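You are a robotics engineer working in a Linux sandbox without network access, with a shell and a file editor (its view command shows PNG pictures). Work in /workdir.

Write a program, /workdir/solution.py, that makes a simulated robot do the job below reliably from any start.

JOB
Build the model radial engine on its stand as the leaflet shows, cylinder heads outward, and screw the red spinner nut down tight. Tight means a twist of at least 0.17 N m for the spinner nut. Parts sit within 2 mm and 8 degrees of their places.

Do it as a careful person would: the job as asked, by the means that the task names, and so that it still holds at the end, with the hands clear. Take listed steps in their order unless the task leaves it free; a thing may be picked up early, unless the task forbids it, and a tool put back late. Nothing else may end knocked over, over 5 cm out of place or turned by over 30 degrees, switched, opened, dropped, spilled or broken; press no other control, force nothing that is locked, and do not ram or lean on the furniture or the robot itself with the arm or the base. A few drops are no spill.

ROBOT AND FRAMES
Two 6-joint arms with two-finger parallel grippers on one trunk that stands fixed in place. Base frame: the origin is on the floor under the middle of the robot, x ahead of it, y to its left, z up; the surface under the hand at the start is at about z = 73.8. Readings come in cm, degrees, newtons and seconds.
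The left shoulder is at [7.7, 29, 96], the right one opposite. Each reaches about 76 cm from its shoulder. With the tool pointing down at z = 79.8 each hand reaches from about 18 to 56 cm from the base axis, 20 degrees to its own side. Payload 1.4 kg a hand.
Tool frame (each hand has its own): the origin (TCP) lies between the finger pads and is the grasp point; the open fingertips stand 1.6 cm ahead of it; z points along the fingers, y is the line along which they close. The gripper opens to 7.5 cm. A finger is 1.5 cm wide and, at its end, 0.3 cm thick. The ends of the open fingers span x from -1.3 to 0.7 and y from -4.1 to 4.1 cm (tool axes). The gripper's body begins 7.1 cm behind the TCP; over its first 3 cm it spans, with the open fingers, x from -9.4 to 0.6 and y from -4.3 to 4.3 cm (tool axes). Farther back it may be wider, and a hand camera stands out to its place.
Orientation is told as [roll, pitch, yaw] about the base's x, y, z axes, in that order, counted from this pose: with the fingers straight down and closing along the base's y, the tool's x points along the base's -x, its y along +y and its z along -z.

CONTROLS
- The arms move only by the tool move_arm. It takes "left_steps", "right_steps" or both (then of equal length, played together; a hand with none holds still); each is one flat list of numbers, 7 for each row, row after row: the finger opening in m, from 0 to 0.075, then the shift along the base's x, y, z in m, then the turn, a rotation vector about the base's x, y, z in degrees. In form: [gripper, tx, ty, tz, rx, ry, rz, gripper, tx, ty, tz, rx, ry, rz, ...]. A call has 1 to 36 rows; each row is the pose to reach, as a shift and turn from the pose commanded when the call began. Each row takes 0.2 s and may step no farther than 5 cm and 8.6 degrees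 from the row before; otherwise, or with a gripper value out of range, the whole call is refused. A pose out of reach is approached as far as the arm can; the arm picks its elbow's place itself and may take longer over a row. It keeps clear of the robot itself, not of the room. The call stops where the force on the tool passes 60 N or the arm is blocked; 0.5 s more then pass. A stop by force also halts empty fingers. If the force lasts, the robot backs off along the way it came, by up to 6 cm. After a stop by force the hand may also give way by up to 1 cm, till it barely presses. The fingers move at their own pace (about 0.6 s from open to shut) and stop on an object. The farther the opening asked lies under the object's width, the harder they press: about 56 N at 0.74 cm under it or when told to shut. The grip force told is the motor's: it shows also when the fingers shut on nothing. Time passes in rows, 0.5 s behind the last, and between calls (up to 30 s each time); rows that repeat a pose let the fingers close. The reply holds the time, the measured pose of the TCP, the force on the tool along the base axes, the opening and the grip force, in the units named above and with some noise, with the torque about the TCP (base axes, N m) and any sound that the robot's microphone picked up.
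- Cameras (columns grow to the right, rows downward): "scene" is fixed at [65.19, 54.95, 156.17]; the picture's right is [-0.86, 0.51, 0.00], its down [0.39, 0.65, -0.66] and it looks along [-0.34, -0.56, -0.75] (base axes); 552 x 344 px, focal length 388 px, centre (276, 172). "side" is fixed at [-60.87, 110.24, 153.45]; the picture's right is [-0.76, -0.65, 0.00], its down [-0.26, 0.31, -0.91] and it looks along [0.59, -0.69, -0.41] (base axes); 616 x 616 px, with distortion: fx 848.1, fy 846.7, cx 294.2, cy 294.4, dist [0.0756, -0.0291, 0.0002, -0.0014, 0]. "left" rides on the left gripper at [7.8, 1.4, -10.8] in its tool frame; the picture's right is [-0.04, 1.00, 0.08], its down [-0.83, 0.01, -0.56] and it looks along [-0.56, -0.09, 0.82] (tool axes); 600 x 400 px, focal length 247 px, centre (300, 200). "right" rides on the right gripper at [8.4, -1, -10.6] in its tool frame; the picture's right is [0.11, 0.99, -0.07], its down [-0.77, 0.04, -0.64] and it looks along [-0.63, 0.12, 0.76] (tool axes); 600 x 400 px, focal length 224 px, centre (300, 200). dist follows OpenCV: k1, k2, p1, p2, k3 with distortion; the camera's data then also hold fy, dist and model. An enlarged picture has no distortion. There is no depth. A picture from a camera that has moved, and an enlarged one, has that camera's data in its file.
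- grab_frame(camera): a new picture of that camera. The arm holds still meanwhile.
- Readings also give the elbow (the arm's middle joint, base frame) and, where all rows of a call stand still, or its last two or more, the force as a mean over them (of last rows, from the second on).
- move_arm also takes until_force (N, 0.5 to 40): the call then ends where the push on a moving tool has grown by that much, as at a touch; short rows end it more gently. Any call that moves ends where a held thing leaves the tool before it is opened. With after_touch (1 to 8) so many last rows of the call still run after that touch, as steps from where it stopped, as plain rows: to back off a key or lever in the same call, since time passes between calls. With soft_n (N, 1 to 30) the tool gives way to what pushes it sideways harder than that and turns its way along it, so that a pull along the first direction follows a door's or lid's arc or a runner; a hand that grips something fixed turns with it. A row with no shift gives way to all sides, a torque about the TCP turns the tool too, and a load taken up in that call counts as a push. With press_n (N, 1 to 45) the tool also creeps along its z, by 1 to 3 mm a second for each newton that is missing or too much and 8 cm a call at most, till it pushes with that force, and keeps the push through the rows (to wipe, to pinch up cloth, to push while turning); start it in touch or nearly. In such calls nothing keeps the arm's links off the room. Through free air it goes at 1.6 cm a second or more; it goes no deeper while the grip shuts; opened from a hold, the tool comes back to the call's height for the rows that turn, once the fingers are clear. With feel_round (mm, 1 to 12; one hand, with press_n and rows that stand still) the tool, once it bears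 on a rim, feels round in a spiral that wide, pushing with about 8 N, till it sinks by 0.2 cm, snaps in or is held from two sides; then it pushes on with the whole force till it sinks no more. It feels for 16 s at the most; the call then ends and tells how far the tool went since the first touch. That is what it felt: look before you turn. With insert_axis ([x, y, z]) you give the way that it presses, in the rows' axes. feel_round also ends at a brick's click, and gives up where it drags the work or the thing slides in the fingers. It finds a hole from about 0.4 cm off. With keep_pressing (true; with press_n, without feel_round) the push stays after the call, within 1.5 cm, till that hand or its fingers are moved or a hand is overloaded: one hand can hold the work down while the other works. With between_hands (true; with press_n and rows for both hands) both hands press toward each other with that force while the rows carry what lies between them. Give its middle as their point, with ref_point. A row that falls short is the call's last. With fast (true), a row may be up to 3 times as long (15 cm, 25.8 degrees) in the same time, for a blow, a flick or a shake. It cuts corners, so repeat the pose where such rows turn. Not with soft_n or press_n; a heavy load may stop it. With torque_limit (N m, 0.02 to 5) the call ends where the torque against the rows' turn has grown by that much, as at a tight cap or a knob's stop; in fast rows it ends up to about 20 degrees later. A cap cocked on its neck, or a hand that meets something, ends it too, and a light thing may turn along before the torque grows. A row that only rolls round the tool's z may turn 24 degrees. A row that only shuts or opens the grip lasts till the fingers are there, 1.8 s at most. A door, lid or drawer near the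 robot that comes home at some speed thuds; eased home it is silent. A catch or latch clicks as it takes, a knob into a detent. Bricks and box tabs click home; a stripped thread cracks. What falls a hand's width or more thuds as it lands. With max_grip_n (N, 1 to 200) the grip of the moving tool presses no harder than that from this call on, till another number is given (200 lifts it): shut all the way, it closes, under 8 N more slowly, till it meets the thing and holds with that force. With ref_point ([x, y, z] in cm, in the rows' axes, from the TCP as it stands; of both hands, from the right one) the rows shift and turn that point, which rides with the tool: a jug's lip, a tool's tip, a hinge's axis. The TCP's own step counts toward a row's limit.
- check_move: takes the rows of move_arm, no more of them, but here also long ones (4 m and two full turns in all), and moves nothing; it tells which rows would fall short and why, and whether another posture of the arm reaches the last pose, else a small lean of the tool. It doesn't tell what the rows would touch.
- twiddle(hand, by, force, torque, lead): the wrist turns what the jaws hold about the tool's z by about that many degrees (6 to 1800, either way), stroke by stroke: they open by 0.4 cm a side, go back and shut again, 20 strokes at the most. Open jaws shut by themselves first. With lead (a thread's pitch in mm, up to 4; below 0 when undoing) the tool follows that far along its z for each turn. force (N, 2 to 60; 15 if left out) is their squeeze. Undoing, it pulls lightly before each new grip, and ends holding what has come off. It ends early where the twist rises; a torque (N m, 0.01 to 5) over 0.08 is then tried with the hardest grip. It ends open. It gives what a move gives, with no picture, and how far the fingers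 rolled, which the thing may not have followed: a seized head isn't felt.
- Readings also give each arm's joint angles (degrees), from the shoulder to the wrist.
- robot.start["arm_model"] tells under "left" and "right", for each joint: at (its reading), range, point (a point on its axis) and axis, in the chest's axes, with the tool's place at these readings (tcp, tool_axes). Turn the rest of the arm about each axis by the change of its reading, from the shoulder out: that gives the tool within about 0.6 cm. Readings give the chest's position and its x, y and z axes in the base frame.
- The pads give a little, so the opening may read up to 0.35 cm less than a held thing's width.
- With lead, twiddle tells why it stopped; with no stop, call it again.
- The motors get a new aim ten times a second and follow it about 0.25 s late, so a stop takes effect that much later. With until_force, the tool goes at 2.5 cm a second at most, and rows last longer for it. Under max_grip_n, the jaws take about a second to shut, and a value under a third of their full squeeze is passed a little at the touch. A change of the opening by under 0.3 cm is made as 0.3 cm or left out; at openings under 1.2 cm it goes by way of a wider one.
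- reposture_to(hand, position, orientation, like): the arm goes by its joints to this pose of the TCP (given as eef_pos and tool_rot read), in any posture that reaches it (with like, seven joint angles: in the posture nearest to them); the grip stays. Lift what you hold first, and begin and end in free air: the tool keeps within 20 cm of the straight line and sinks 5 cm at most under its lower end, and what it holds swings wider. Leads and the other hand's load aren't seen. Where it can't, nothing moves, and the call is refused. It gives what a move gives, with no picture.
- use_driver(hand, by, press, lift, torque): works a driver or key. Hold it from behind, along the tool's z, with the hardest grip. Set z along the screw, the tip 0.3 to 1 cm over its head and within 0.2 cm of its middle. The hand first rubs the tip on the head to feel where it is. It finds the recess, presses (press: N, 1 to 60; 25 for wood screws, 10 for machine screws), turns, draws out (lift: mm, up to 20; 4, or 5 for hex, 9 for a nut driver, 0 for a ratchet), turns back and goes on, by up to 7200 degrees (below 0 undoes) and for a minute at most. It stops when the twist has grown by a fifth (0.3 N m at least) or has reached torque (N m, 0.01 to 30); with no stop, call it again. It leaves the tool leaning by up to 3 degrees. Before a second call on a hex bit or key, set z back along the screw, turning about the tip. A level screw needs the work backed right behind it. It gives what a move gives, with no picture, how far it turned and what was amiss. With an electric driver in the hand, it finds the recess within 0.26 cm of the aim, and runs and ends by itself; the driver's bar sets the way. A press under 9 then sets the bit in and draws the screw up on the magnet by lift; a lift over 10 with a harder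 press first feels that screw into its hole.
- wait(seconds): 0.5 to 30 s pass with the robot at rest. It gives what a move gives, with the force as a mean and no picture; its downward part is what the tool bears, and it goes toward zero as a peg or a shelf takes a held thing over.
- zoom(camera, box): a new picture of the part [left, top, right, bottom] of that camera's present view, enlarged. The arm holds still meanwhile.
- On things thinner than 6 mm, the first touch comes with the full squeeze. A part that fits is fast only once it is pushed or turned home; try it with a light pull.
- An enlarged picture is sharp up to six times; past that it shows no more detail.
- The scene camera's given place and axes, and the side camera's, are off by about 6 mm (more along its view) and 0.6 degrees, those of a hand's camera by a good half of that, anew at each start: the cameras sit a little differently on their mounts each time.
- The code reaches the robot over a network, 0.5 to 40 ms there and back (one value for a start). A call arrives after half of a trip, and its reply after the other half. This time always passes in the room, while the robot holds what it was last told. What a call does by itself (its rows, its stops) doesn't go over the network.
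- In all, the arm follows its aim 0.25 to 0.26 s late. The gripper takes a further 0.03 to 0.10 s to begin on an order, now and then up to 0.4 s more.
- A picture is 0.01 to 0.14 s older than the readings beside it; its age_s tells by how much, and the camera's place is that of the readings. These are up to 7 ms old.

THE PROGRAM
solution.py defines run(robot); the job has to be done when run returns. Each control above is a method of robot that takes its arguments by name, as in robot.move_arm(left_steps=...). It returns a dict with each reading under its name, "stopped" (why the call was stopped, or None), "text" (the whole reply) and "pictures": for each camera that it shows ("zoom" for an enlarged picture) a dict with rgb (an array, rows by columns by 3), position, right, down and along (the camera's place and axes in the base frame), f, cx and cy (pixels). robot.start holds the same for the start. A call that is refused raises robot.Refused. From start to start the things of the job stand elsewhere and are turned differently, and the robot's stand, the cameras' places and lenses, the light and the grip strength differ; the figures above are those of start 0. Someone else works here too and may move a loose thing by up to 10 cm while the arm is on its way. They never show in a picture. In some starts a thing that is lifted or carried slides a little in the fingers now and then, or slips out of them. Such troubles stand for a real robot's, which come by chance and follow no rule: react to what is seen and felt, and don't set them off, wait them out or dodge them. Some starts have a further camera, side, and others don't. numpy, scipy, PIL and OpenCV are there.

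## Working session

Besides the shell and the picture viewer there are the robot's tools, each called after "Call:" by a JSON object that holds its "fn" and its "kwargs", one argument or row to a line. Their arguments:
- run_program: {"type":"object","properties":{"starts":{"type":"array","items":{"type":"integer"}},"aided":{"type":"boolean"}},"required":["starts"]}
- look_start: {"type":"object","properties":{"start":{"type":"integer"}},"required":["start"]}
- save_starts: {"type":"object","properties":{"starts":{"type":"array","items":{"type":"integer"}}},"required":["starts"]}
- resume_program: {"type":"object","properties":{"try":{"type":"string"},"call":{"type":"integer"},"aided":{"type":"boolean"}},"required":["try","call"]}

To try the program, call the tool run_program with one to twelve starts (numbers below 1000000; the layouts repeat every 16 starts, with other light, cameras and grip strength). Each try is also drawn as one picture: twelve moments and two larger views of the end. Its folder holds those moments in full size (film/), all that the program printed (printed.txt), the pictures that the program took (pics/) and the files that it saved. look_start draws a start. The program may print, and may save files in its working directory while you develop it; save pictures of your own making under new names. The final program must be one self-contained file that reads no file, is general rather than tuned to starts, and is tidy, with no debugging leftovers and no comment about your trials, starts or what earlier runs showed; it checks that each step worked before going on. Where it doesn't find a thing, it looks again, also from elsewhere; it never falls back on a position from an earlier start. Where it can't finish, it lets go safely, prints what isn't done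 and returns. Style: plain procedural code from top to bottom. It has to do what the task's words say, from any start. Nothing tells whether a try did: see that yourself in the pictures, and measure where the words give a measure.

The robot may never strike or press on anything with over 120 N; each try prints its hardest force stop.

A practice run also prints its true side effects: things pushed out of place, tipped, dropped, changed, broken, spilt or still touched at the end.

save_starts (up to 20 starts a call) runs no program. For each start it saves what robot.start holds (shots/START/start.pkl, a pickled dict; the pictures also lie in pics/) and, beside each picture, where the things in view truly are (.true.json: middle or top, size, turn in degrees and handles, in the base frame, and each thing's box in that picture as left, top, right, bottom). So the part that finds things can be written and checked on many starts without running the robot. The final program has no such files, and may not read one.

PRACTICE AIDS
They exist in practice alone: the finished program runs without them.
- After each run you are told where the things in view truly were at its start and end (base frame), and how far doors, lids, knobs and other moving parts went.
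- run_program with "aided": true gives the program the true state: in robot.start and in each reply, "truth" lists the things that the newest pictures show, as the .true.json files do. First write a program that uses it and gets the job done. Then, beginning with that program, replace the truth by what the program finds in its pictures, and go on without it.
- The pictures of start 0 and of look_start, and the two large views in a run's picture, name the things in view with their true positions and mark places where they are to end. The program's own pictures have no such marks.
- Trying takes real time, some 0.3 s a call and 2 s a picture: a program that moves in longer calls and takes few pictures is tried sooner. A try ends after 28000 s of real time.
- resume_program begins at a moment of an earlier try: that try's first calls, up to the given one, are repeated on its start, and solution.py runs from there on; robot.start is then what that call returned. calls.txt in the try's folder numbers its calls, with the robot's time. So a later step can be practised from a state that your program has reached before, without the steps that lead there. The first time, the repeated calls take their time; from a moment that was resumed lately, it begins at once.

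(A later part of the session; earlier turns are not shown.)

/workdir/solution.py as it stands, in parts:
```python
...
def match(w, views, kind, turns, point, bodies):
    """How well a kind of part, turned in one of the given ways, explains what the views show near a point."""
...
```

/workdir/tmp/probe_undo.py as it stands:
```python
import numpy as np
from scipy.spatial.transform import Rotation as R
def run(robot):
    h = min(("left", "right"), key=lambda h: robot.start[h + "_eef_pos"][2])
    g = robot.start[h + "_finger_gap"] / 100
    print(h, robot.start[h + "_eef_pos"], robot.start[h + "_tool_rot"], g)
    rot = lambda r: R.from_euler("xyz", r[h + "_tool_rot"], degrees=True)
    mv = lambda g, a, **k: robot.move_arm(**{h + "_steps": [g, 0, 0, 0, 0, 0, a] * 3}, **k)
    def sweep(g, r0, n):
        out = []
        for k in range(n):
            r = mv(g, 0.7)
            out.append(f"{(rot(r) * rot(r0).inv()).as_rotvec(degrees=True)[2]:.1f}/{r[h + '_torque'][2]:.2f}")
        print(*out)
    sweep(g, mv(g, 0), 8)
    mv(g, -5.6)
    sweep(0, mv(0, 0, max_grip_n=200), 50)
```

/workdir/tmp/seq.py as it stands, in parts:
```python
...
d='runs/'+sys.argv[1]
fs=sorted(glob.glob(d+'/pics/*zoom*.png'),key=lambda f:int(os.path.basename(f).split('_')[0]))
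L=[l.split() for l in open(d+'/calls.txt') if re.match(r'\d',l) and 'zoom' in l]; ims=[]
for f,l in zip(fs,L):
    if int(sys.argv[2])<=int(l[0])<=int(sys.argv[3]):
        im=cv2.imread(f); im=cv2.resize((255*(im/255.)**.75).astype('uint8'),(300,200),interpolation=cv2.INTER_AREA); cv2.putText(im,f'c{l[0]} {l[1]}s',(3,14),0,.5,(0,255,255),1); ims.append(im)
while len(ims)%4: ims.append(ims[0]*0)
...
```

View /workdir/tmp/m.png

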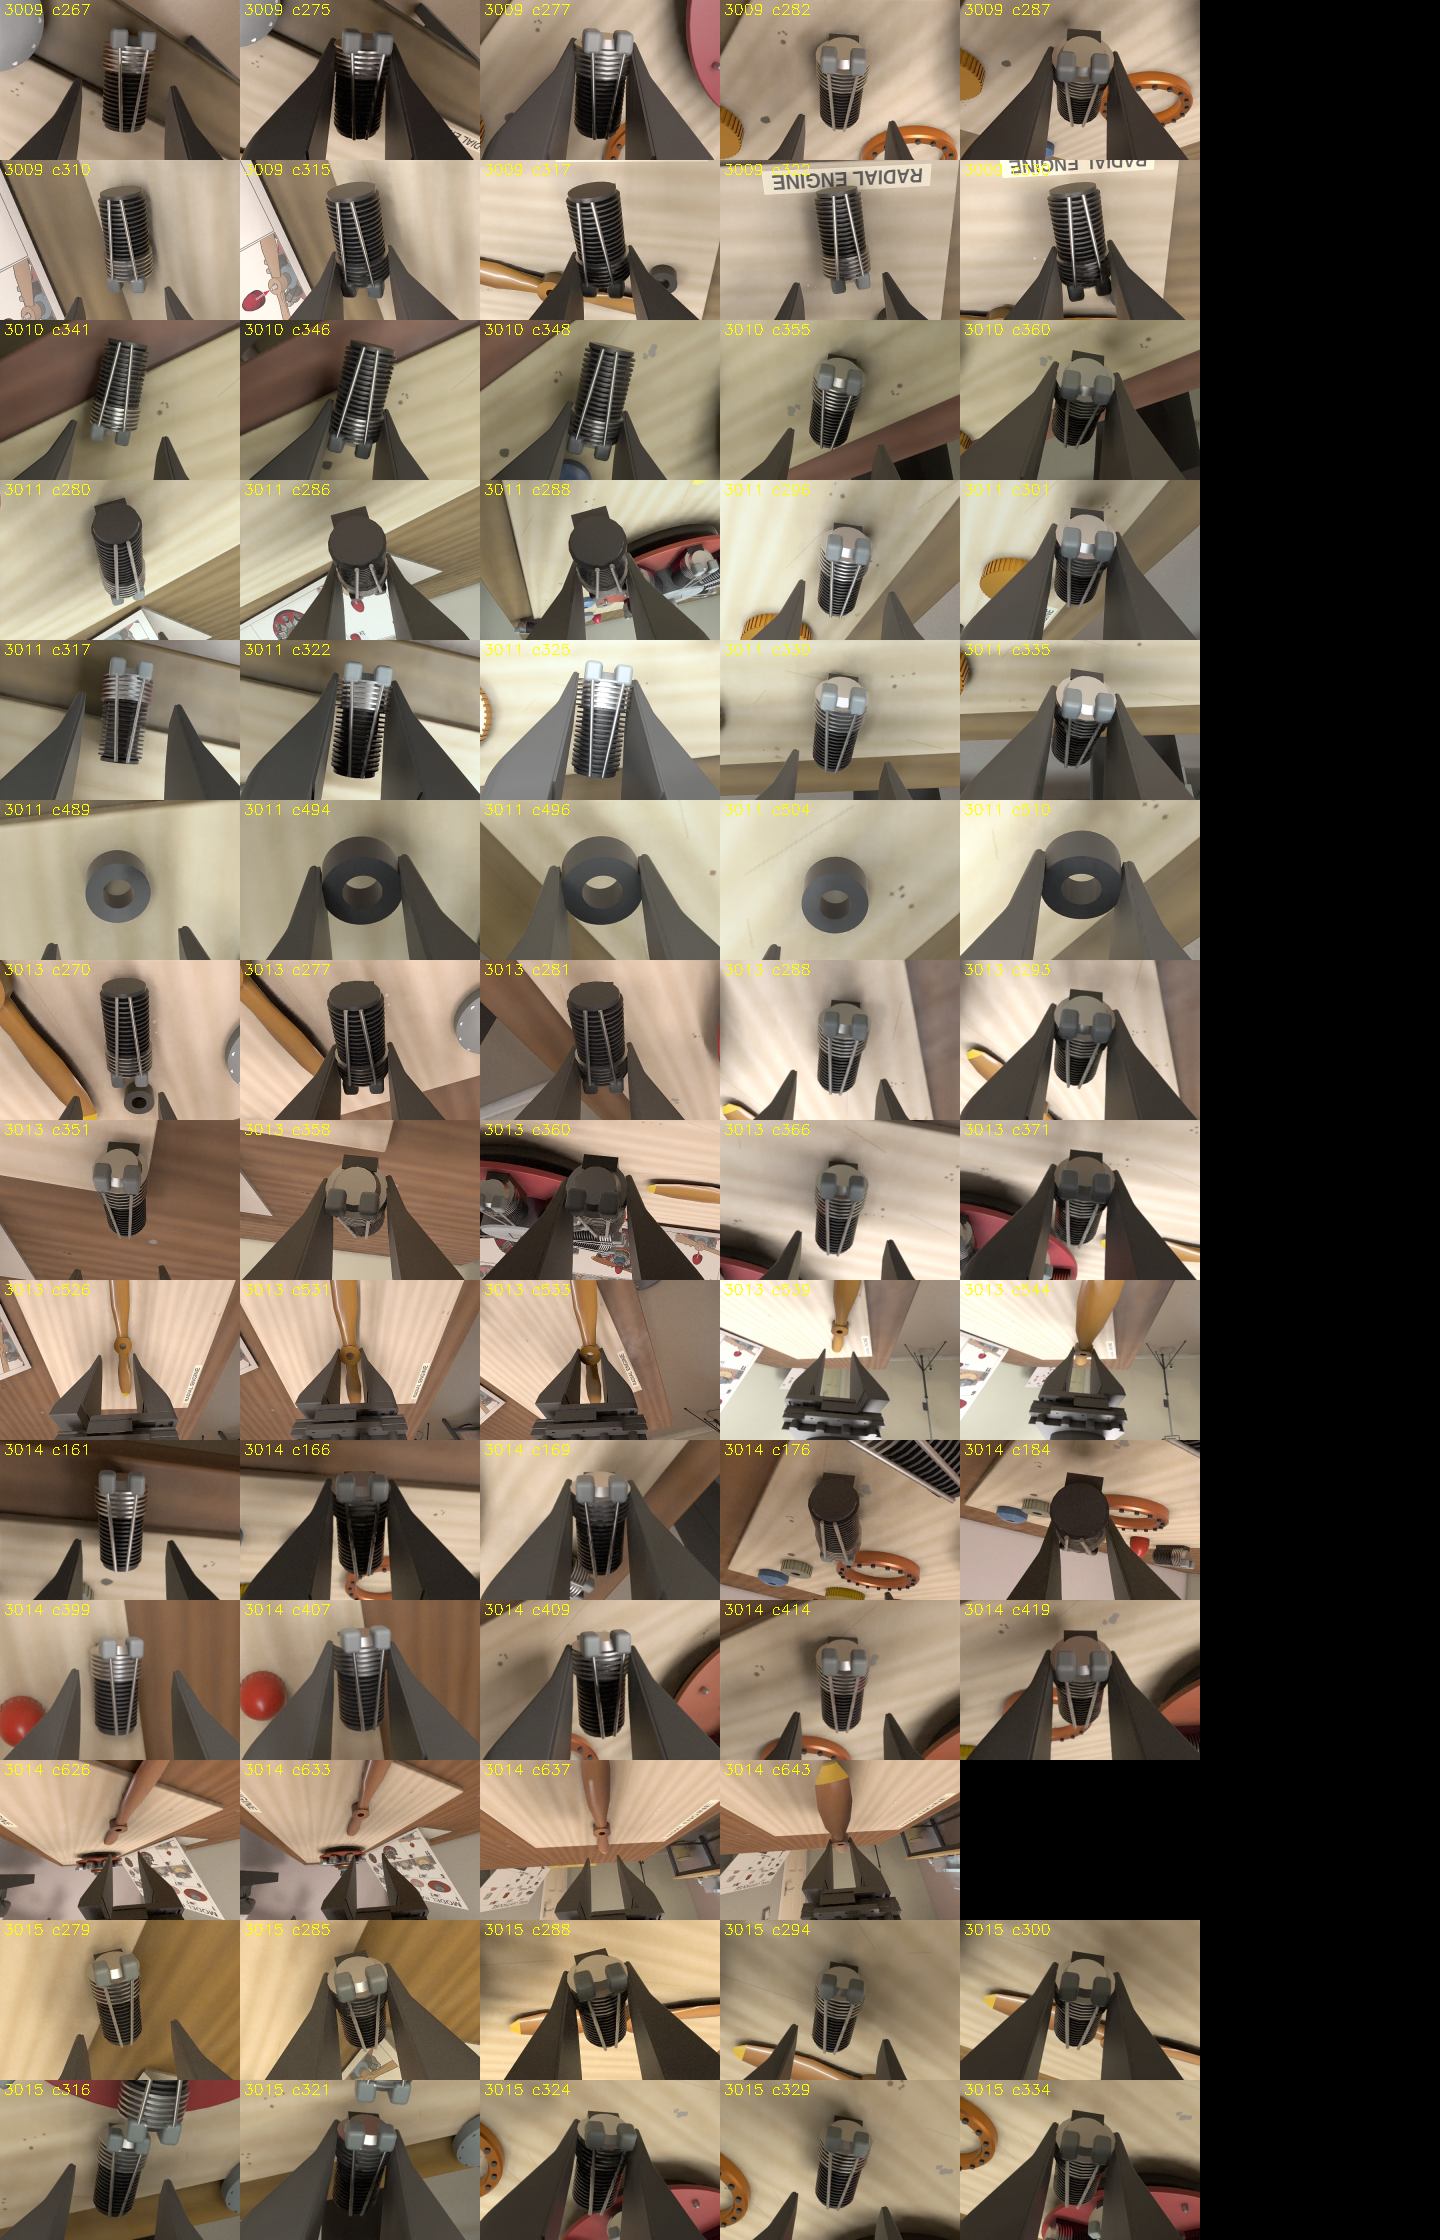

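```bash
cd /workdir && sed -n 622,646p runs/035_start3014/calls.txt; python3 - <<'E'
import re,glob,os,cv2,numpy as np
d='runs/035_start3014'
fs=sorted(glob.glob(d+'/pics/*zoom*.png'),key=lambda f:int(os.path.basename(f).split('_')[0]))
L=[l.split() for l in open(d+'/calls.txt') if re.match(r'\d',l) and 'zoom' in l]; ims=[]
for f,l in zip(fs,L):
    if 625<=int(l[0])<=643:
        im=cv2.imread(f); print(f,im.shape); im=cv2.resize((255*(im/255.)**.75).astype('uint8'),(690,460)); cv2.putText(im,f'c{l[0]} {l[1]}s',(3,14),0,.5,(0,255,255),1); ims.append(im)
cv2.imwrite('tmp/m.png',np.vstack([np.hstack(ims[i:i+2]) for i in range(0,4,2)]))
E
grep -n "^def " solution.py
```

```text
622 782.9 s move_arm
623 782.9 s zoom
624 782.9 s zoom
625 788.8 s move_arm
626 788.8 s zoom
627 790.8 s move_arm
628 791.9 s move_arm
629 793.0 s move_arm
630 794.1 s move_arm
631 795.2 s move_arm
632 797.5 s move_arm
633 797.5 s zoom
634 802.0 s move_arm
635 805.7 s move_arm
636 807.2 s move_arm
637 807.2 s zoom
638 809.4 s move_arm
639 810.5 s move_arm
640 812.0 s move_arm
641 813.3 s move_arm
642 815.2 s move_arm
643 815.2 s zoom
644 819.9 s move_arm
645 822.5 s move_arm
646 822.6 s zoom
runs/035_start3014/pics/673_zoom.png (400, 600, 3)
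runs/035_start3014/pics/680_zoom.png (400, 600, 3)
runs/035_start3014/pics/684_zoom.png (400, 600, 3)
runs/035_start3014/pics/690_zoom.png (400, 600, 3)
24:def unit(v):
29:def shift(*xyz):
35:def spin(axis, angle):
46:def inverse(pose):
50:def carry(pose, points):
54:def nudged(pose, step):
62:def offset(start, end):
68:def length(v):
72:def angle_between(a, b):
76:def lean(pose):
80:def heading(pose):
84:def upright(pose):
88:def raised(pose, step):
94:def close_to(one, other, distance, angle):
110:def links(hand, q):
120:def tool_at(hand, q):
124:def joints_for(arm, pose):
146:def solid(points):
155:def loft(rings, filled=True, drawn=True):
171:def lathe(profile, pose=np.eye(4), sides=48, **options):
178:def slab(sections, pose=np.eye(4), **options):
185:def box(x0, x1, y0, y1, z0, z1, pose=np.eye(4), **options):
189:def rod(start, end, radius, **options):
195:def joined(*pieces):
204:def scaled(shape, factor):
210:def moved(shape, pose):
216:def skin(shape, spacing):
227:def distances(points, bodies, reach):
242:def hidden(points, eye, bodies):
271:def stand_shape():
284:def crankshaft_shape():
290:def rocker_shape(side):
299:def cylinder_shape(fine):
315:def disc_shape(*rim):
319:def gear_shape(root, height, teeth):
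324:def ring_shape(fine):
333:def propeller_shape():
342:def nut_shape():
346:def resize_kit(w, scale):
371:def resting(shape, pose, floor=0.0):
376:def finger_shape():
398:def gripper_bodies(tool, gap):
404:def as_view(picture):
413:def project(view, points):
418:def sight(view, pixels):
423:def in_frame(view, pixels, border=2):
427:def cropped(view, point, radius):
441:def smoothed(view, blur):
450:def sample(image, pixels):
455:def outline(view, shape, pose, others=(), spacing=3.0):
472:def across(view, points, directions):
479:def edge_peaks(view, pixels, normals, blur, reach):
496:def pixel_rates(view, points, pixels, normals):
503:def stiffness(shifts, turns, axes=np.eye(3)):
509:def fit(views, shape, pose, belief, others=(), slack=0.25, expected=None):
547:def best_of(results):
551:def edge_map(view, middle, half, cell):
572:def search(view, shape, poses, reach, others=(), cell=0.08):
607:def new_arm(hand, start):
616:def read_pose(reply, hand):
622:def misreading(errors, q):
628:def take_in(w, reply):
637:def play(w, arm, commands, **options):
657:def renew_aim(w, arm):
669:def leading(arm, path, pace):
685:def follow(w, arm, path, pace=3.0):
695:def straight(arm, start, end):
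703:def slide(w, arm, pose, pace=1.0):
707:def home_in(w, arm, pose):
715:def push(w, arm, poses, pace):
721:def set_fingers(w, arm, opening, **options):
726:def clearance(arm, q, opening, bodies, load=np.zeros((0, 3))):
741:def way_points(arm, ends):
752:def travel(w, arm, pose):
782:def needed_room(arm, q, ends, at_ends):
788:def park(w, arm):
793:def make_way(w, arm):
800:def zoomed(w, arm, left, top, width):
809:def close_up(w, arm, point, radius):
819:def stitched(images):
825:def panorama(w, arm):
834:def aim_camera(w, arm, point, distance, bearing, tilt):
847:def spot_stand(w, views):
859:def measure_stand(w, view, turned=True):
871:def measure_mount(arm, views):
883:def calibrate(w, views):
911:def calibration_misses(unknowns, w, sightings, spreads):
932:def plan_view(w, views, height, bodies):
951:def find_board(w, views):
971:def levelled(view, shape, pose, height):
977:def find_leaflet(w, views):
993:def on_stand(w, point):
997:def floor_at(w, point):
1002:def stands_free(kind, pose, bodies):
1008:def settled(w, view, shape, pose):
1018:def standing_out(w, plan):
1031:def likely_places(plan, contrast, kind):
1040:def best_views(views, point, bodies, count):
1052:def measure(view, kind, pose, belief, others, slack):
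1065:def fused(kind, results):
1074:def alike(kind, pose, other):
1081:def turns_on_table(w, kind, rests, point):
1091:def any_turns(kind):
1102:def can_lie(kind, pose, bodies=()):
1108:def doubt(w, kind, pose):
1117:def half_size(kind, turn):
1122:def lodged(w, view, kind, pose):
1129:def match(w, views, kind, turns, point, bodies):
1150:def confirm(w, views, kind, pose, bodies):
1160:def as_bodies(parts):
1164:def lacking(kind, parts):
1168:def all_there(w, loose):
1172:def places_on_stand(w, kind):
1181:def expected_parts(w, views):
1194:def match_at(w, views, kind, point, bodies, askew):
1205:def accept(w, found, matches, least):
1214:def find_parts(w, views):
1245:def take_views(w, viewpoints):
1257:def find_stand(w):
1274:def find_socket(w, views):
1282:def survey(w):
1310:def follow_stand(w, views):
1328:def look_again(w):
1366:def grasps_for(w, holds):
1379:def obstacles(w, without=None):
1383:def free_seats(w, kind):
1400:def seats_for(w, kind):
1405:def lift_for(kind, pose):
1410:def lying_place(w, part):
1419:def spare_places(w, parts, askew):
1434:def way_out(tool):
1439:def reach_cost(w, arm, tools, place, least=2.5):
1453:def crowding_cost(w, arm, kind, grasp, tool, place, leeway=0.0):
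1469:def cheapest_route(costs, extra, lying, goal):
1489:def plan_leg(w, parts, askew=False, leeway=0.0, aside=False):
1531:def next_leg(w, kind):
1544:def replan(w, leg, seat_allowed):
1568:def look_at(w, arm, kind, pose, margin):
1572:def see_lying(w, arm, part):
1590:def see_held(w, arm):
1614:def see_seat(w, arm, view, seat, part_body):
1627:def sits(view, kind, pose, seat, short=0.0, aside=0.2):
1637:def inspect(w, arm, part, goal):
1668:def still_holds(w, arm):
1676:def has_slid(leg):
1680:def let_go(w, arm, opening, height=0.0):
1686:def forget(w, part):
1690:def build_in(w, part, pose):
1702:def pick(w, leg):
1735:def bring(w, leg, seat_allowed):
1752:def insert(w, leg):
1795:def set_down(w, leg):
1804:def put(w, leg):
1826:def finish(w, arm, part, goal):
1836:def lay_down(w, arm):
1852:def see_ring(w, arm, part, goal):
1864:def nudge_for(w, nearer, part, goal):
1877:def nudge_ring(w, arm, part, goal):
1894:def centre_ring(w, arm, part, goal):
1920:def stroke_for(w, arm, seat, grasp):
1932:def turn_nut(w, arm, tools, pace, **options):
1936:def see_nut(w, arm, kind, goal, seat, height):
1948:def start_nut(w, leg):
1956:def make_stroke(w, arm, tools, grasp, hard, limit):
1966:def screw_down(w, nearer, part, goal):
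1999:def fallen_home(w, kind):
2009:def build_one(w, kind):
2031:def build(w):
2039:def run(robot):
```

View /workdir/tmp/m.png

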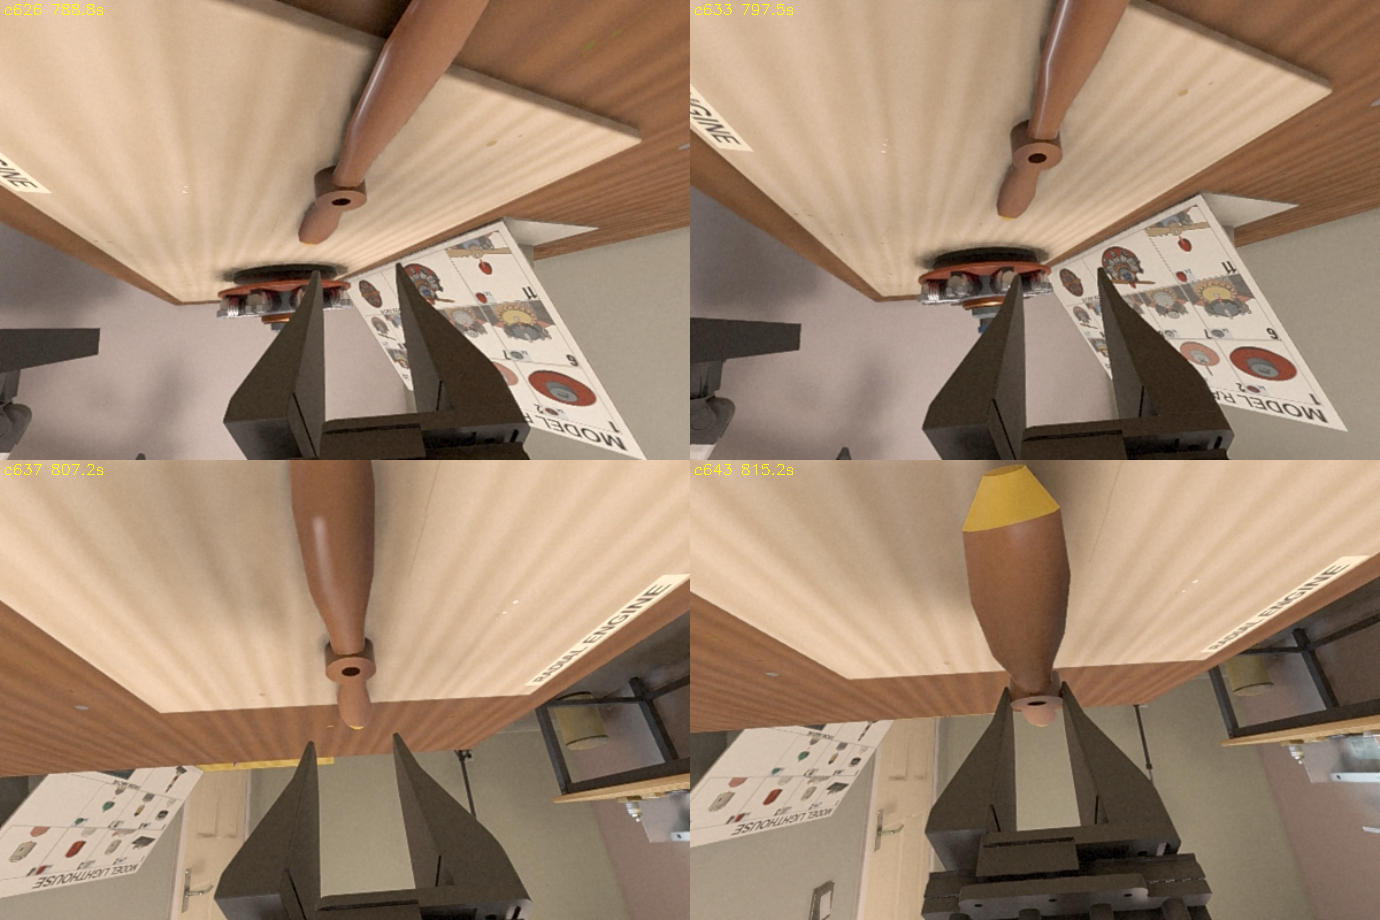

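```bash
cd /workdir && sed -n 700,725p solution.py; sed -n 1566,2054p solution.py
```

```text
    return path, room.min()


def slide(w, arm, pose, pace=1.0):
    return follow(w, arm, straight(arm, arm.tool, pose)[0], pace)


def home_in(w, arm, pose):
    """Slides to a pose, with up to three corrections; tells whether the tool got there."""
    for _ in range(4):
        if not slide(w, arm, pose) or close_to(pose, arm.tool, 0.22, 2) or not close_to(pose, arm.tool, 1.5, 9):
            break
    return close_to(pose, arm.tool, 0.45, 9)


def push(w, arm, poses, pace):
    """Moves through poses at which the tool may meet something; the soft joints then press it on lightly."""
    path = np.vstack([straight(arm, start, end)[0] for start, end in zip([arm.tool, *poses], poses)])
    return play(w, arm, leading(arm, path, pace))


def set_fingers(w, arm, opening, **options):
    arm.opening = float(np.clip(opening, 0, OPEN))
    take_in(w, w.robot.move_arm(**{arm.hand + "_steps": [arm.opening / 100, 0, 0, 0, 0, 0, 0] * 3}, **options))


# ---------------------------------------------------------------- close looks

def look_at(w, arm, kind, pose, margin):
    return close_up(w, arm, carry(pose, kind.shape.hull.middle), kind.shape.hull.radius + margin)


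def see_lying(w, arm, part):
    """Measures a loose part from where the hand is; tells whether it still lies there, and forgets it if not."""
    kind, others, middle = part.kind, obstacles(w, part)[1:], carry(part.pose, part.kind.shape.hull.middle)
    view, poses = look_at(w, arm, kind, part.pose, 1.5), [part.pose]
    if not on_stand(w, middle):
        turns = turns_on_table(w, kind, kind.rests if lean(part.pose) > 30 else kind.rests[:1], middle)
        poses.append(match(w, [view], kind, turns, middle, others).pose)
    starts = [levelled(view, kind.shape, search(view, kind.shape, [pose], 1.0, others)[0][1], pose[2, 3])
              for pose in poses if pose is not None]
    result = best_of(measure(view, kind, pose, stiffness((1, 1, 0.2), 5), others, 0.1) for pose in starts)
    if result.support < LIKELY:
        forget(w, part)
        w.refuted.append(part)
        return False
    part.pose = alike(kind, upright(result.pose) if lean(result.pose) < 5 else result.pose, part.pose)
    return True


def see_held(w, arm):
    """Measures how a part sits in the fingers, in which it may have slid or turned; returns the picture."""
    part, kind, others = arm.held, arm.held.kind, [(w.engine, w.stand)]
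    pose = arm.tool @ part.in_hand
    view = look_at(w, arm, kind, pose, 1)
    if outline(view, kind.shape, pose, others)[3].sum() < 0.6 * outline(view, kind.shape, pose)[3].sum():
        return view
    belief = stiffness((0.3, 0.06, 0.3), (3, 6, 2), arm.tool)
    results = [measure(view, kind, pose, belief, others, 0.12)]
    if part.support and not close_to(pose, alike(kind, results[0].pose, pose), 0.12, 2):
        unmoved = measure(view, kind, pose, 100 * belief, others, 0.02)
        results = [unmoved] if unmoved.support > results[0].support - 0.03 else results
    if results[0].support < (part.support or 1) - 0.05:
        turned, line = arm.tool @ spin(1, np.arange(-40, 41, 4)) @ part.in_hand, unit(pose[:3, 3] - view.pose[:3, 3])
        starts = search(view, kind.shape, np.vstack([raised(turned, k * line) for k in (-0.5, 0, 0.5, 1)]), 1.2, others)
        found = [measure(view, kind, start, belief, others, 0.1) for _, start in starts[:4]]
        results += [result for result in found if result.support > results[0].support + 0.03]
    result = best_of(results)
    seen = inverse(arm.tool) @ alike(kind, result.pose, pose)
    if result.support > FAINT:
        part.in_hand, part.support = seen, result.support
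    return view


def see_seat(w, arm, view, seat, part_body):
    """Where a seat on the engine is, as seen from this posture of the arm; None where the engine doesn't show."""
    views = [view, close_up(w, arm, carry(w.stand, (0, 0, CASE_TOP)), PLATE_RADIUS)]
    result = fit(views, w.engine, w.stand, stiffness(0.3, 0.5), [part_body], 0.25)
    if result.support < SURE:
        starts = search(views[1], w.engine, w.stand @ spin(2, np.arange(-16, 17, 2)), 2, [part_body], 0.12)[:3]
        result = best_of([result] + [fit(views, w.engine, pose, stiffness(0.5, (0.5, 0.5, 2)), [part_body], 0.3)
                                     for _, pose in starts])
    shown = result.support > (FAINT if close_to(result.pose, w.stand, 0.6, 3) else LIKELY)
    w.in_doubt |= not (shown and close_to(result.pose, w.stand, 1.1, 5))
    return result.pose @ inverse(w.stand) @ seat if shown else None


def sits(view, kind, pose, seat, short=0.0, aside=0.2):
    """Whether a measured pose is that of the seat, or up to short above it; along the line of sight the measure is
    less sure."""
    miss = offset(seat, alike(kind, pose, seat))
    miss[2] -= np.clip(miss[2], -0.15, short)
    line = unit(carry(pose, kind.shape.hull.middle) - view.pose[:3, 3])
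    along = miss[:3] @ line
    return abs(along) < 0.4 and length(miss[:3] - along * line) < aside and length(miss[3:]) < 6


def inspect(w, arm, part, goal):
    """Whether a part that was let go sits in its seat, as seen from where the hand is or else from better places.
    A part that lies beside its seat counts as loose again."""
    kind, others, results = part.kind, [(w.engine, w.stand)], []
    part.pose, w.astray = goal, part
    w.loose.append(part)
    for hand, bearing in ((arm.hand, None), (arm.hand, -10), (OTHER[arm.hand], -50), (arm.hand, -70)):
        arm = w.arms[hand]
        if bearing and not (make_way(w, arm) and aim_camera(w, arm, goal[:3, 3], 22, bearing * SIDE[hand], 25)):
            continue
        view = look_at(w, arm, kind, goal, 1.5)
        if (seat := see_seat(w, arm, view, goal, (kind.shape, goal))) is None:
            continue
        result = best_of(measure(view, kind, pose, stiffness(0.3, 4), others, 0.1)
                         for pose in (seat, search(view, kind.shape, [seat], 1.2, others)[0][1]))
        if result.support > LIKELY and result.seen > 150:
            result.pose = goal @ inverse(seat) @ result.pose
            results.append(result)
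            if sits(view, kind, fused(kind, results), goal, aside=0.35 if kind.name == "ignition ring" else 0.2):
                part.pose = levelled(view, kind.shape, result.pose, goal[2, 3])
                forget(w, part)
                return True
    if len(results) > 1:
        part.pose, part.unseated = fused(kind, results), True
    else:
        forget(w, part)
    return False


# ---------------------------------------------------------------- taking parts up and putting them down

def still_holds(w, arm):
    if arm.held and not arm.aim_known:
        set_fingers(w, arm, 0)
    if arm.held and arm.gap < 0.45 * arm.held.width:
        w.astray, arm.held.pose, arm.held = arm.held, arm.tool, None
    return arm.held is not None


def has_slid(leg):
    return not close_to(inverse(leg.grasp.tool), leg.part.in_hand, 0.35, 4)


def let_go(w, arm, opening, height=0.0):
    set_fingers(w, arm, opening)
    arm.held = None
    slide(w, arm, raised(arm.tool, max(height, HOVER) * way_out(arm.tool)))


def forget(w, part):
    w.loose = [other for other in w.loose if other is not part]


def build_in(w, part, pose):
    """Makes a seated part a piece of the engine's shape."""
    part.pose = pose
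    w.built.append(part)
    piece = moved(part.kind.shape, inverse(w.stand) @ pose)
    if part.kind.name == "propeller":  # its blades may turn
        piece.edges = piece.edges[length(piece.edges[:, :2]) < 1.5 * w.scale]
    w.engine = joined(w.engine, piece)
    if all_there(w, w.loose):
        w.astray = None


def pick(w, leg):
    """Looks at the part from above, grips it and lifts it; tells whether it is in the hand."""
    arm, part, grasp = leg.arm, leg.part, leg.grasp
    arm.opening, hold = grasp.opening, inverse(part.pose) @ leg.take
    make_way(w, arm)
    if not travel(w, arm, raised(leg.take, max(HOVER, lying_place(w, part).above) * way_out(leg.take))):
        arm.failed.append(leg.take)
        return False
    if not see_lying(w, arm, part):
        arm.failed.append(leg.take)
        return False
    tool, place = part.pose @ hold, lying_place(w, part)
    if (not close_to(leg.take, tool, 2, 20) or reach_cost(w, arm, tool, place, 0.8) == np.inf
            or crowding_cost(w, arm, part.kind, grasp, tool, place, 0.35) == np.inf):
        return False
    leg.take = tool
    if home_in(w, arm, raised(tool, (place.above - 1) * way_out(tool))) and home_in(w, arm, tool):
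        set_fingers(w, arm, 0)
    if not -0.6 < arm.gap - grasp.width < 0.25:
        let_go(w, arm, grasp.opening, place.above)
        arm.failed.append(tool)
        see_lying(w, arm, part)
        return False
    forget(w, part)
    arm.held, part.width, part.support = part, grasp.width, None
    part.in_hand = inverse(arm.tool) @ tool @ inverse(grasp.tool)
    part.in_hand[1, 3] = inverse(grasp.tool)[1, 3]
    slide(w, arm, raised(tool, (0, 0, place.above)))
    if still_holds(w, arm):
        see_held(w, arm)
    return still_holds(w, arm)


def bring(w, leg, seat_allowed):
    """Carries the held part to just above where it goes."""
    arm = leg.arm
    for _ in range(6):
        if not still_holds(w, arm) or not replan(w, leg, seat_allowed):
            return False
        arrived = travel(w, arm, raised(leg.put, (0, 0, leg.place.above + 1.2)))
        if not still_holds(w, arm):
            return False
        leg.view = see_held(w, arm)
        if not arrived:
            arm.failed.append(leg.put)
        elif not has_slid(leg):
            return True
    return False


def insert(w, leg):
    """Lines the held part up with its seat and lowers it; where it lands beside the seat, lifts it and tries anew."""
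    arm, part, place, shape = leg.arm, leg.part, leg.place, leg.part.kind.shape
    goal = leg.put @ inverse(leg.grasp.tool)
    stages = np.unique(np.maximum(place.rim - np.array([1.7, 3.7, np.inf]), place.short - 0.35))[::-1]
    aside, scatter = np.zeros(3), np.random.default_rng(len(arm.failed))
    seat = see_seat(w, arm, leg.view, goal, (shape, arm.tool @ part.in_hand))
    for attempt in range(8):
        if seat is None or has_slid(leg):
            break
        tool = seat @ inverse(part.in_hand)
        start = np.clip(arm.tool[2, 3] - tool[2, 3] + 0.4, place.rim + 0.6, place.above + 0.8)
        wide = 0.4 * seat[:2, 0] * (part.kind.name == "cylinder" and start > place.rim + 1)  # of the crankcase's edge
        steps = (*wide, start), (*wide, min(start, place.rim + 1.2)), (0, 0, place.rim + 0.45)
        push(w, arm, [raised(tool, step) for step in steps], 0.8)
        if not still_holds(w, arm):
            break
        renew_aim(w, arm)
        seat = see_seat(w, arm, see_held(w, arm), goal, (shape, arm.tool @ part.in_hand))
        if seat is None or has_slid(leg):
            break
        tool = shift(aside) @ seat @ inverse(part.in_hand)
        if arm.tool[2, 3] - tool[2, 3] > place.rim + 1.3:
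            continue
        push(w, arm, [raised(tool, (0, 0, height)) for height in (place.rim + 0.3, stages[0])], 0.3)
        for reached, height in zip(stages, stages[1:]):
            if still_holds(w, arm) and arm.tool[2, 3] - tool[2, 3] < reached + 1.1:
                push(w, arm, [raised(tool, (0, 0, height))], 0.8)
        if not still_holds(w, arm):
            break
        view = see_held(w, arm)
        seat = leg.seat = see_seat(w, arm, view, goal, (shape, arm.tool @ part.in_hand))
        if seat is not None and sits(view, part.kind, arm.tool @ part.in_hand, seat, place.short):
            return True
        if seat is not None:
            miss = offset(seat, arm.tool @ part.in_hand)[:3]
            aside = np.clip(0.7 * aside - 0.4 * miss + scatter.normal(0, 0.02 * attempt, 3), -0.3, 0.3)
    if not arm.held:
        set_fingers(w, arm, leg.grasp.opening)
    push(w, arm, [raised(arm.tool, (0, 0, leg.put[2, 3] + place.above + 1.2 - arm.tool[2, 3]))], 1.0)
    return False


def set_down(w, leg):
    """Lowers the held part onto the board and leaves it there."""
    arm, part = leg.arm, leg.part
    part.pose = leg.put @ inverse(leg.grasp.tool)
    push(w, arm, [shift(0, 0, height) @ part.pose @ inverse(part.in_hand) for height in (1, -0.2)], 0.7)
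    let_go(w, arm, leg.grasp.opening, leg.place.above)
    w.loose.append(part)


def put(w, leg):
    """Seats the held part, or sets it down on the board where that is the plan or the seat can't be had."""
    arm, part, kind = leg.arm, leg.part, leg.part.kind
    for seat_allowed in (not leg.aside, not leg.aside, False):
        if not bring(w, leg, seat_allowed):
            break
        if not leg.place.seat:
            return set_down(w, leg)
        if insert(w, leg):
            if kind.name == "spinner nut":
                start_nut(w, leg)
            let_go(w, arm, leg.grasp.opening, leg.place.above + 1)
            return finish(w, arm, part, leg.put @ inverse(leg.grasp.tool))
        arm.failed.append(leg.put)
    if still_holds(w, arm):
        leg.put, leg.grasp.tool = leg.take, inverse(part.in_hand)
        if travel(w, arm, raised(leg.put, (0, 0, LIFT))):
            set_down(w, leg)
        else:
            lay_down(w, arm)


def finish(w, arm, part, goal):
    """Counts a part as built in once it is seen to sit in its seat or, the nut, is screwed tight."""
    if part.kind.name == "spinner nut":
        done = screw_down(w, arm, part, goal)
    else:
        done = inspect(w, arm, part, goal) and (part.kind.name != "ignition ring" or centre_ring(w, arm, part, goal))
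    if done:
        build_in(w, part, goal)


def lay_down(w, arm):
    """Lowers what the hand holds straight down until it touches, and lets go of it there."""
    if still_holds(w, arm):
        w.astray, pose = arm.held, arm.tool @ arm.held.in_hand
        w.astray.pose = resting(arm.held.kind.shape, pose, floor_at(w, pose[:3, 3]))
        path = straight(arm, arm.tool, w.astray.pose @ inverse(arm.held.in_hand))[0]
        play(w, arm, leading(arm, path, 0.5), until_force=8)
        let_go(w, arm, arm.gap + PLAY)


# ---------------------------------------------------------------- centring the ignition ring

RING_RADIUS, RING_WALL, NUDGE_OPENING = 4.0, 0.95, 1.4
RING_NUDGES = [((0, side * 5.55, 1.05), 0.6, 0, [0], [0], STEEP, 0) for side in (1, -1)]


def see_ring(w, arm, part, goal):
    """Measures the ring where it lies on the crankcase; returns its seat as seen from here, None if it doesn't show."""
    view = look_at(w, arm, part.kind, goal, 1)
    if (seat := see_seat(w, arm, view, goal, (part.kind.shape, part.pose))) is None:
        return None
    result = measure(view, part.kind, seat, stiffness((0.3, 0.3, 0.03), (0.3, 0.3, 4)), [(w.engine, w.stand)], 0.15)
    if result.support < LIKELY:
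        return None
    part.pose = goal @ inverse(seat) @ result.pose
    return seat


def nudge_for(w, nearer, part, goal):
    """An arm and a pose of its tool in which the back of a finger stands beside the ring, where that juts out."""
    beside = np.array([grasp.tool for grasp in grasps_for(w, RING_NUDGES)])
    tools = np.vstack(goal @ spin(2, np.arange(0, 360, 10))[:, None] @ beside)
    astray = angle_between(tools[:, :2, 3] - goal[:2, 3], part.pose[:2, 3] - goal[:2, 3])
    options = [(cost + 3 * (arm is not nearer), arm, tool) for arm in w.arms.values()
               for cost, tool in zip(reach_cost(w, arm, tools, Record(above=0, part=part)) + (astray / 12) ** 2, tools)]
    for cost, arm, tool in sorted(options, key=lambda option: option[0]):
        if cost < 60 and clearance(arm, joints_for(arm, tool)[0], 2 * NUDGE_OPENING, obstacles(w, part))[0] > 0.1:
            return arm, tool
    return nearer, None


def nudge_ring(w, arm, part, goal):
    """Opens the fingers beside the ring, wider each time, until the back of one has pushed it to the middle."""
    outward, beyond = unit(arm.tool[:2, 3] - goal[:2, 3]), None
    for _ in range(5):
        seat, juts = see_ring(w, arm, part, goal), outward @ (part.pose[:2, 3] - goal[:2, 3])
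        if seat is None or juts < 0.06:
            break
        _, *pair = gripper_bodies(inverse(seat) @ arm.tool, arm.gap)
        fingers = np.vstack([carry(pose, FINGER_SKIN) for _, pose in pair])
        apart = length(fingers[fingers[:, 2] < RING_WALL * w.scale, :2]).min(initial=np.inf) - RING_RADIUS * w.scale
        if apart > 1.2:
            break
        beyond = -0.22 if beyond is None else beyond + 0.55 * juts
        set_fingers(w, arm, arm.gap + 2 * (apart + beyond))
        set_fingers(w, arm, NUDGE_OPENING)


def centre_ring(w, arm, part, goal):
    """The ring has more play round the brass gear than it may be off. Centres it; tells whether that worked."""
    w.loose.append(part)
    for attempt in range(5):
        if length(part.pose[:2, 3] - goal[:2, 3]) < 0.1 + 0.007 * attempt:
            forget(w, part)
            return True
        arm, tool = nudge_for(w, arm, part, goal)
        if tool is None:
            break
        arm.opening = NUDGE_OPENING
        if make_way(w, arm) and travel(w, arm, raised(tool, (0, 0, 2))):
            if (seat := see_ring(w, arm, part, goal)) is not None:
                beside = seat @ inverse(goal) @ tool
                if home_in(w, arm, raised(beside, (0, 0, 1.2))) and home_in(w, arm, beside):
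                    nudge_ring(w, arm, part, goal)
                slide(w, arm, raised(beside, (0, 0, LIFT)))
        arm.failed.append(tool)
    return False


# ---------------------------------------------------------------- screwing the nut down

THREAD_TURNS, SNUG_TWIST, TIGHT_TWIST, LIGHT_GRIP, FULL_GRIP, STROKE_STEP = 6, 0.08, 0.25, 14, 200, 5


def stroke_for(w, arm, seat, grasp):
    """Tool poses along the longest clockwise stroke about the shaft that the arm can make with a grasp on the nut."""
    tools = seat @ spin(2, np.arange(360, 0, -STROKE_STEP)) @ grasp.tool
    q, room = joints_for(arm, tools)
    good = np.minimum(room, joints_for(arm, raised(tools, (0, 0, 3)))[1]) > 4
    if good.any():
        good[good] = clearance(arm, q[good], grasp.opening, w.furniture) > 1
    runs = ndimage.label(np.tile(good, 2))[0]
    longest = np.flatnonzero(runs == 1 + np.bincount(runs, minlength=2)[1:].argmax()) % len(tools)
    return tools[longest[max(0, len(longest) - 31) // 2:][:31]]


def turn_nut(w, arm, tools, pace, **options):
    return play(w, arm, leading(arm, joints_for(arm, tools[1:])[0], pace), **options)


def see_nut(w, arm, kind, goal, seat, height):
    """The nut's seat as seen from here and how high the nut stands above it, given what was last known of both; None
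    where the nut isn't on the shaft."""
    view, belief = look_at(w, arm, kind, goal, 1.5), stiffness((0.1, 0.1, 0.3), 3)
    if (seen := see_seat(w, arm, view, goal, (kind.shape, goal @ shift(0, 0, height)))) is not None:
        seat = seen
    result = best_of(measure(view, kind, seat @ shift(0, 0, start), belief, [(w.engine, w.stand)], 0.2)
                     for start in (height, 0.4))
    miss = offset(seat, alike(kind, result.pose, seat))
    return (seat, miss[2]) if result.support > LIKELY and length(miss[:2]) < 0.5 and length(miss[3:]) < 10 else None


def start_nut(w, leg):
    """Gives the held nut its first turn, pressing it lightly onto the thread."""
    arm, held = leg.arm, leg.arm.tool @ leg.part.in_hand
    axis = shift(*leg.seat[:2, 3], held[2, 3])
    turns = spin(2, -STROKE_STEP * np.arange(max(4, len(stroke_for(w, arm, leg.place.pose, leg.grasp)))))
    turn_nut(w, arm, axis @ turns @ shift(0, 0, -0.25) @ shift(-held[:3, 3]) @ arm.tool, 3)


def make_stroke(w, arm, tools, grasp, hard, limit):
    """Grips the nut, turns it and lets go. Returns how far it was turned, and whether the twist reached the limit."""
    set_fingers(w, arm, 0, max_grip_n=FULL_GRIP if hard else LIGHT_GRIP)
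    turn_nut(w, arm, tools[:5] if hard else raised(tools, (0, 0, -0.15)), 0.5 if hard else 3, torque_limit=limit)
    reached = "torque grew" in (w.reply["stopped"] or "") or w.reply[arm.hand + "_torque"][2] > max(limit, 0.16)
    angle, gripped = length(offset(tools[0], arm.tool)[3:]), arm.gap > 0.8 * grasp.width
    set_fingers(w, arm, grasp.opening, max_grip_n=FULL_GRIP)
    return angle, reached and gripped


def screw_down(w, nearer, part, goal):
    """Runs the nut down with light strokes and tightens it with short, hard ones: until three in a row reach the
    twist that is wanted, or the whole stand turns along."""
    kind, part.pose, w.astray = part.kind, goal, part
    options = product(w.arms.values(), [grasp for grasp in grasps_for(w, HOLDS[kind.name]) if lean(grasp.tool) > 125])
    arm, grasp = max(options, key=lambda option: len(stroke_for(w, option[0], goal, option[1]))
                     + 2 * (option[0] is nearer) - ((180 - lean(option[1].tool)) / 16) ** 2)
    stroke, arm.opening = inverse(goal) @ stroke_for(w, arm, goal, grasp), grasp.opening
    w.loose.append(part)
    make_way(w, arm)
    arrived = len(stroke) > 1 and travel(w, arm, raised(goal @ stroke[0], (0, 0, 4)))
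    forget(w, part)
    seen, turned, hard, reached, stops = arrived and see_nut(w, arm, kind, goal, goal, 0.7), 0, False, False, 0
    while seen and stops < 3 and turned < 2 * 360 * THREAD_TURNS:
        seat, height = seen
        tools = seat @ shift(0, 0, np.clip(height, 0, 1) + 0.12) @ stroke
        renew_aim(w, arm)
        here = length(offset(arm.tool, tools)[:, 3:]).argmin()
        follow(w, arm, joints_for(arm, tools[here::-1])[0], 1.5)
        seen = see_nut(w, arm, kind, goal, seat, height)
        if seen and hard and offset(seat, seen[0])[5] < -3:
            stops = 3
        elif seen:
            hard = reached or (turned > 360 * THREAD_TURNS and not hard)
            limit = TIGHT_TWIST if hard or seen[1] > 0.3 else SNUG_TWIST
            angle, reached = make_stroke(w, arm, tools, grasp, hard, limit)
            stops, turned = (stops + 1) * (hard and reached), turned + max(angle, 40)
    let_go(w, arm, grasp.opening)
    return stops == 3 and seen[1] < 0.3


# ---------------------------------------------------------------- the job

def fallen_home(w, kind):
    """A loose part of this kind that has fallen into a seat by itself, with that seat."""
    for part, seat in product(w.loose, free_seats(w, kind)):
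        if part.kind is kind and not part.unseated:
            goal = alike(kind, seat.pose, part.pose)
            if close_to(raised(goal, (0, 0, seat.short / 2)), part.pose, 0.9, 14):
                return part, goal
    return None


def build_one(w, kind):
    """Gets one more part of a kind built in; tells whether that worked."""
    before, vain_looks = len(w.built), 0
    for _ in range(16):
        if w.in_doubt:
            look_again(w)
        known, w.in_doubt = len(w.loose + w.built), False
        if found := fallen_home(w, kind):
            forget(w, found[0])
            finish(w, w.arms["right"], *found)
        elif leg := next_leg(w, kind):
            if pick(w, leg):
                put(w, leg)
        else:
            w.in_doubt, vain_looks = True, vain_looks + 1
            w.refuted += [part for part in w.loose if part.kind is kind]
        w.in_doubt |= len(w.loose + w.built) < known
        if len(w.built) > before or vain_looks > 3:
            break
    return len(w.built) > before


def build(w):
    """Builds the parts in, in the leaflet's order; stops at a part that can't be had or seated."""
    for kind in w.kinds.values():
        while lacking(kind, w.built):
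            if not build_one(w, kind):
                return


def run(robot):
    """Does the job, leaves the hands empty and clear, and tells what isn't done."""
    w = Record(robot=robot, arms={hand: new_arm(hand, robot.start) for hand in SIDE}, built=[], loose=[], refuted=[],
               astray=None, in_doubt=False)
    resize_kit(w, 1.0)
    take_in(w, robot.start)
    try:
        if survey(w):
            build(w)
    except (robot.Refused, ValueError, IndexError) as trouble:
        print("Can't go on:", trouble)
    for arm in w.arms.values():
        lay_down(w, arm)
        park(w, arm)
    undone = [kind.name for kind in w.kinds.values() if lacking(kind, w.built)]
    print("Not done: " + ", ".join(undone) + "." if undone else "The engine is built and its spinner nut is tight.")
```

```bash
cd /workdir && tail -11 runs/035_start3013/calls.txt; tail -10 runs/035_start3012/calls.txt; cp tmp/probe_undo.py solution.py
```

```text
740 1127.5 s move_arm
741 1127.6 s zoom
742 1127.6 s zoom
743 1129.1 s move_arm
744 1130.7 s move_arm
745 1132.4 s move_arm
746 1133.5 s move_arm
747 1135.8 s move_arm
748 1136.6 s reposture_to
749 1140.6 s move_arm
750 1142.1 s move_arm
822 1218.8 s move_arm
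823 1218.8 s zoom
824 1218.8 s zoom
825 1220.5 s move_arm
826 1221.9 s move_arm
827 1223.2 s move_arm
828 1224.4 s move_arm
829 1226.3 s move_arm
830 1227.1 s reposture_to
831 1231.1 s move_arm
```

Call:
{"fn": "resume_program", "kwargs": {
  "try": "035_start3013",
  "call": 745
}}

```text
start 3013: the program ran to its end; ended at 1200 s after 61 calls; force stops 0; side effects: re propeller is still touched; re spinner is still touched; picture: runs/036_start3013/film.png
truly, at the start (base frame, cm): engine stand middle [56.4, -10.2, 77.0], turned 166.0 degrees; model crankshaft middle [62.4, 21.4, 78.9], turned -53.0 degrees; finned cylinder middle [62.5, -39.9, 75.5], turned -79.0 degrees; finned cylinder middle [35.2, -15.6, 75.2], turned -130.0 degrees; finned cylinder middle [40.2, -9.6, 75.5], turned 173.0 degrees; finned cylinder middle [48.5, 18.9, 75.5], turned 64.0 degrees; finned cylinder middle [38.4, 3.2, 75.5], turned 91.0 degrees; finned cylinder middle [60.8, 13.8, 75.5], turned -168.0 degrees; finned cylinder middle [67.5, 27.3, 75.5], turned -177.0 degrees; finned cylinder middle [43.1, -26.9, 75.5], turned 57.0 degrees; finned cylinder middle [40.1, 17.7, 75.5], turned 68.0 degrees; ignition ring middle [52.0, -27.6, 74.5], turned 3.0 degrees; large brass gear middle [36.6, -31.2, 74.6], turned -78.0 degrees; gear cover middle [41.2, 24.8, 74.6], turned -93.0 degrees; small steel gear middle [40.0, -40.5, 74.5], turned -146.0 degrees; nose case middle [40.4, -48.0, 73.8], turned 165.0 degrees
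truly, at the end (base frame, cm): engine stand middle [56.4, -10.2, 77.0], turned 166.0 degrees; model crankshaft middle [55.9, -10.2, 84.0], turned -104.0 degrees; finned cylinder middle [63.2, -13.1, 78.5], turned -24.0 degrees; finned cylinder middle [51.2, -5.1, 78.5], turned 137.0 degrees; finned cylinder middle [55.6, -3.0, 78.5], turned 96.0 degrees; finned cylinder middle [54.6, -17.3, 78.5], turned -104.0 degrees; finned cylinder middle [60.5, -4.1, 78.5], turned 56.0 degrees; finned cylinder middle [49.1, -9.7, 78.5], turned 177.0 degrees; finned cylinder middle [50.5, -14.5, 78.5], turned -144.0 degrees; finned cylinder middle [63.4, -8.2, 78.5], turned 17.0 degrees; finned cylinder middle [59.6, -16.8, 78.5], turned -64.0 degrees; ignition ring middle [56.4, -10.1, 80.6], turned 0.0 degrees; large brass gear middle [56.2, -10.2, 81.0], turned -119.0 degrees; gear cover middle [56.1, -10.2, 82.3], turned -135.0 degrees; small steel gear middle [55.9, -10.2, 83.6], turned -170.0 degrees; nose case middle [55.8, -10.2, 84.9], turned 156.0 degrees
right [56.15, -10.48, 90.11] [-2.9, -37.6, 82.2] 0.037599999999999995
-0.3/0.05 -0.1/-0.04 0.4/-0.03 0.9/-0.04 2.0/-0.05 2.4/-0.04 3.6/-0.03 4.1/-0.02
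0.2/0.02 0.4/0.00 0.8/-0.03 1.9/-0.05 2.4/-0.02 3.2/-0.05 4.0/-0.03 4.6/-0.06 5.5/-0.06 6.1/-0.01 6.7/-0.04 7.5/-0.05 8.1/-0.03 9.3/0.01 9.8/-0.03 10.3/-0.03 10.8/-0.05 12.0/-0.08 12.6/-0.08 13.5/-0.03 14.1/-0.07 14.8/0.00 15.4/-0.05 15.5/-0.05 16.1/-0.07 16.8/-0.07 17.1/-0.02 17.8/-0.03 18.6/-0.01 19.2/-0.02 20.0/-0.03 20.4/-0.04 20.7/-0.02 20.9/-0.06 21.9/-0.05 22.4/-0.09 23.0/-0.09 23.5/-0.07 24.1/-0.07 24.6/0.09 24.8/-0.09 25.6/0.05 25.8/-0.14 26.9/-0.08 27.4/-0.05 27.9/-0.10 28.2/-0.05 28.9/-0.09 29.3/-0.07 29.6/-0.08
```

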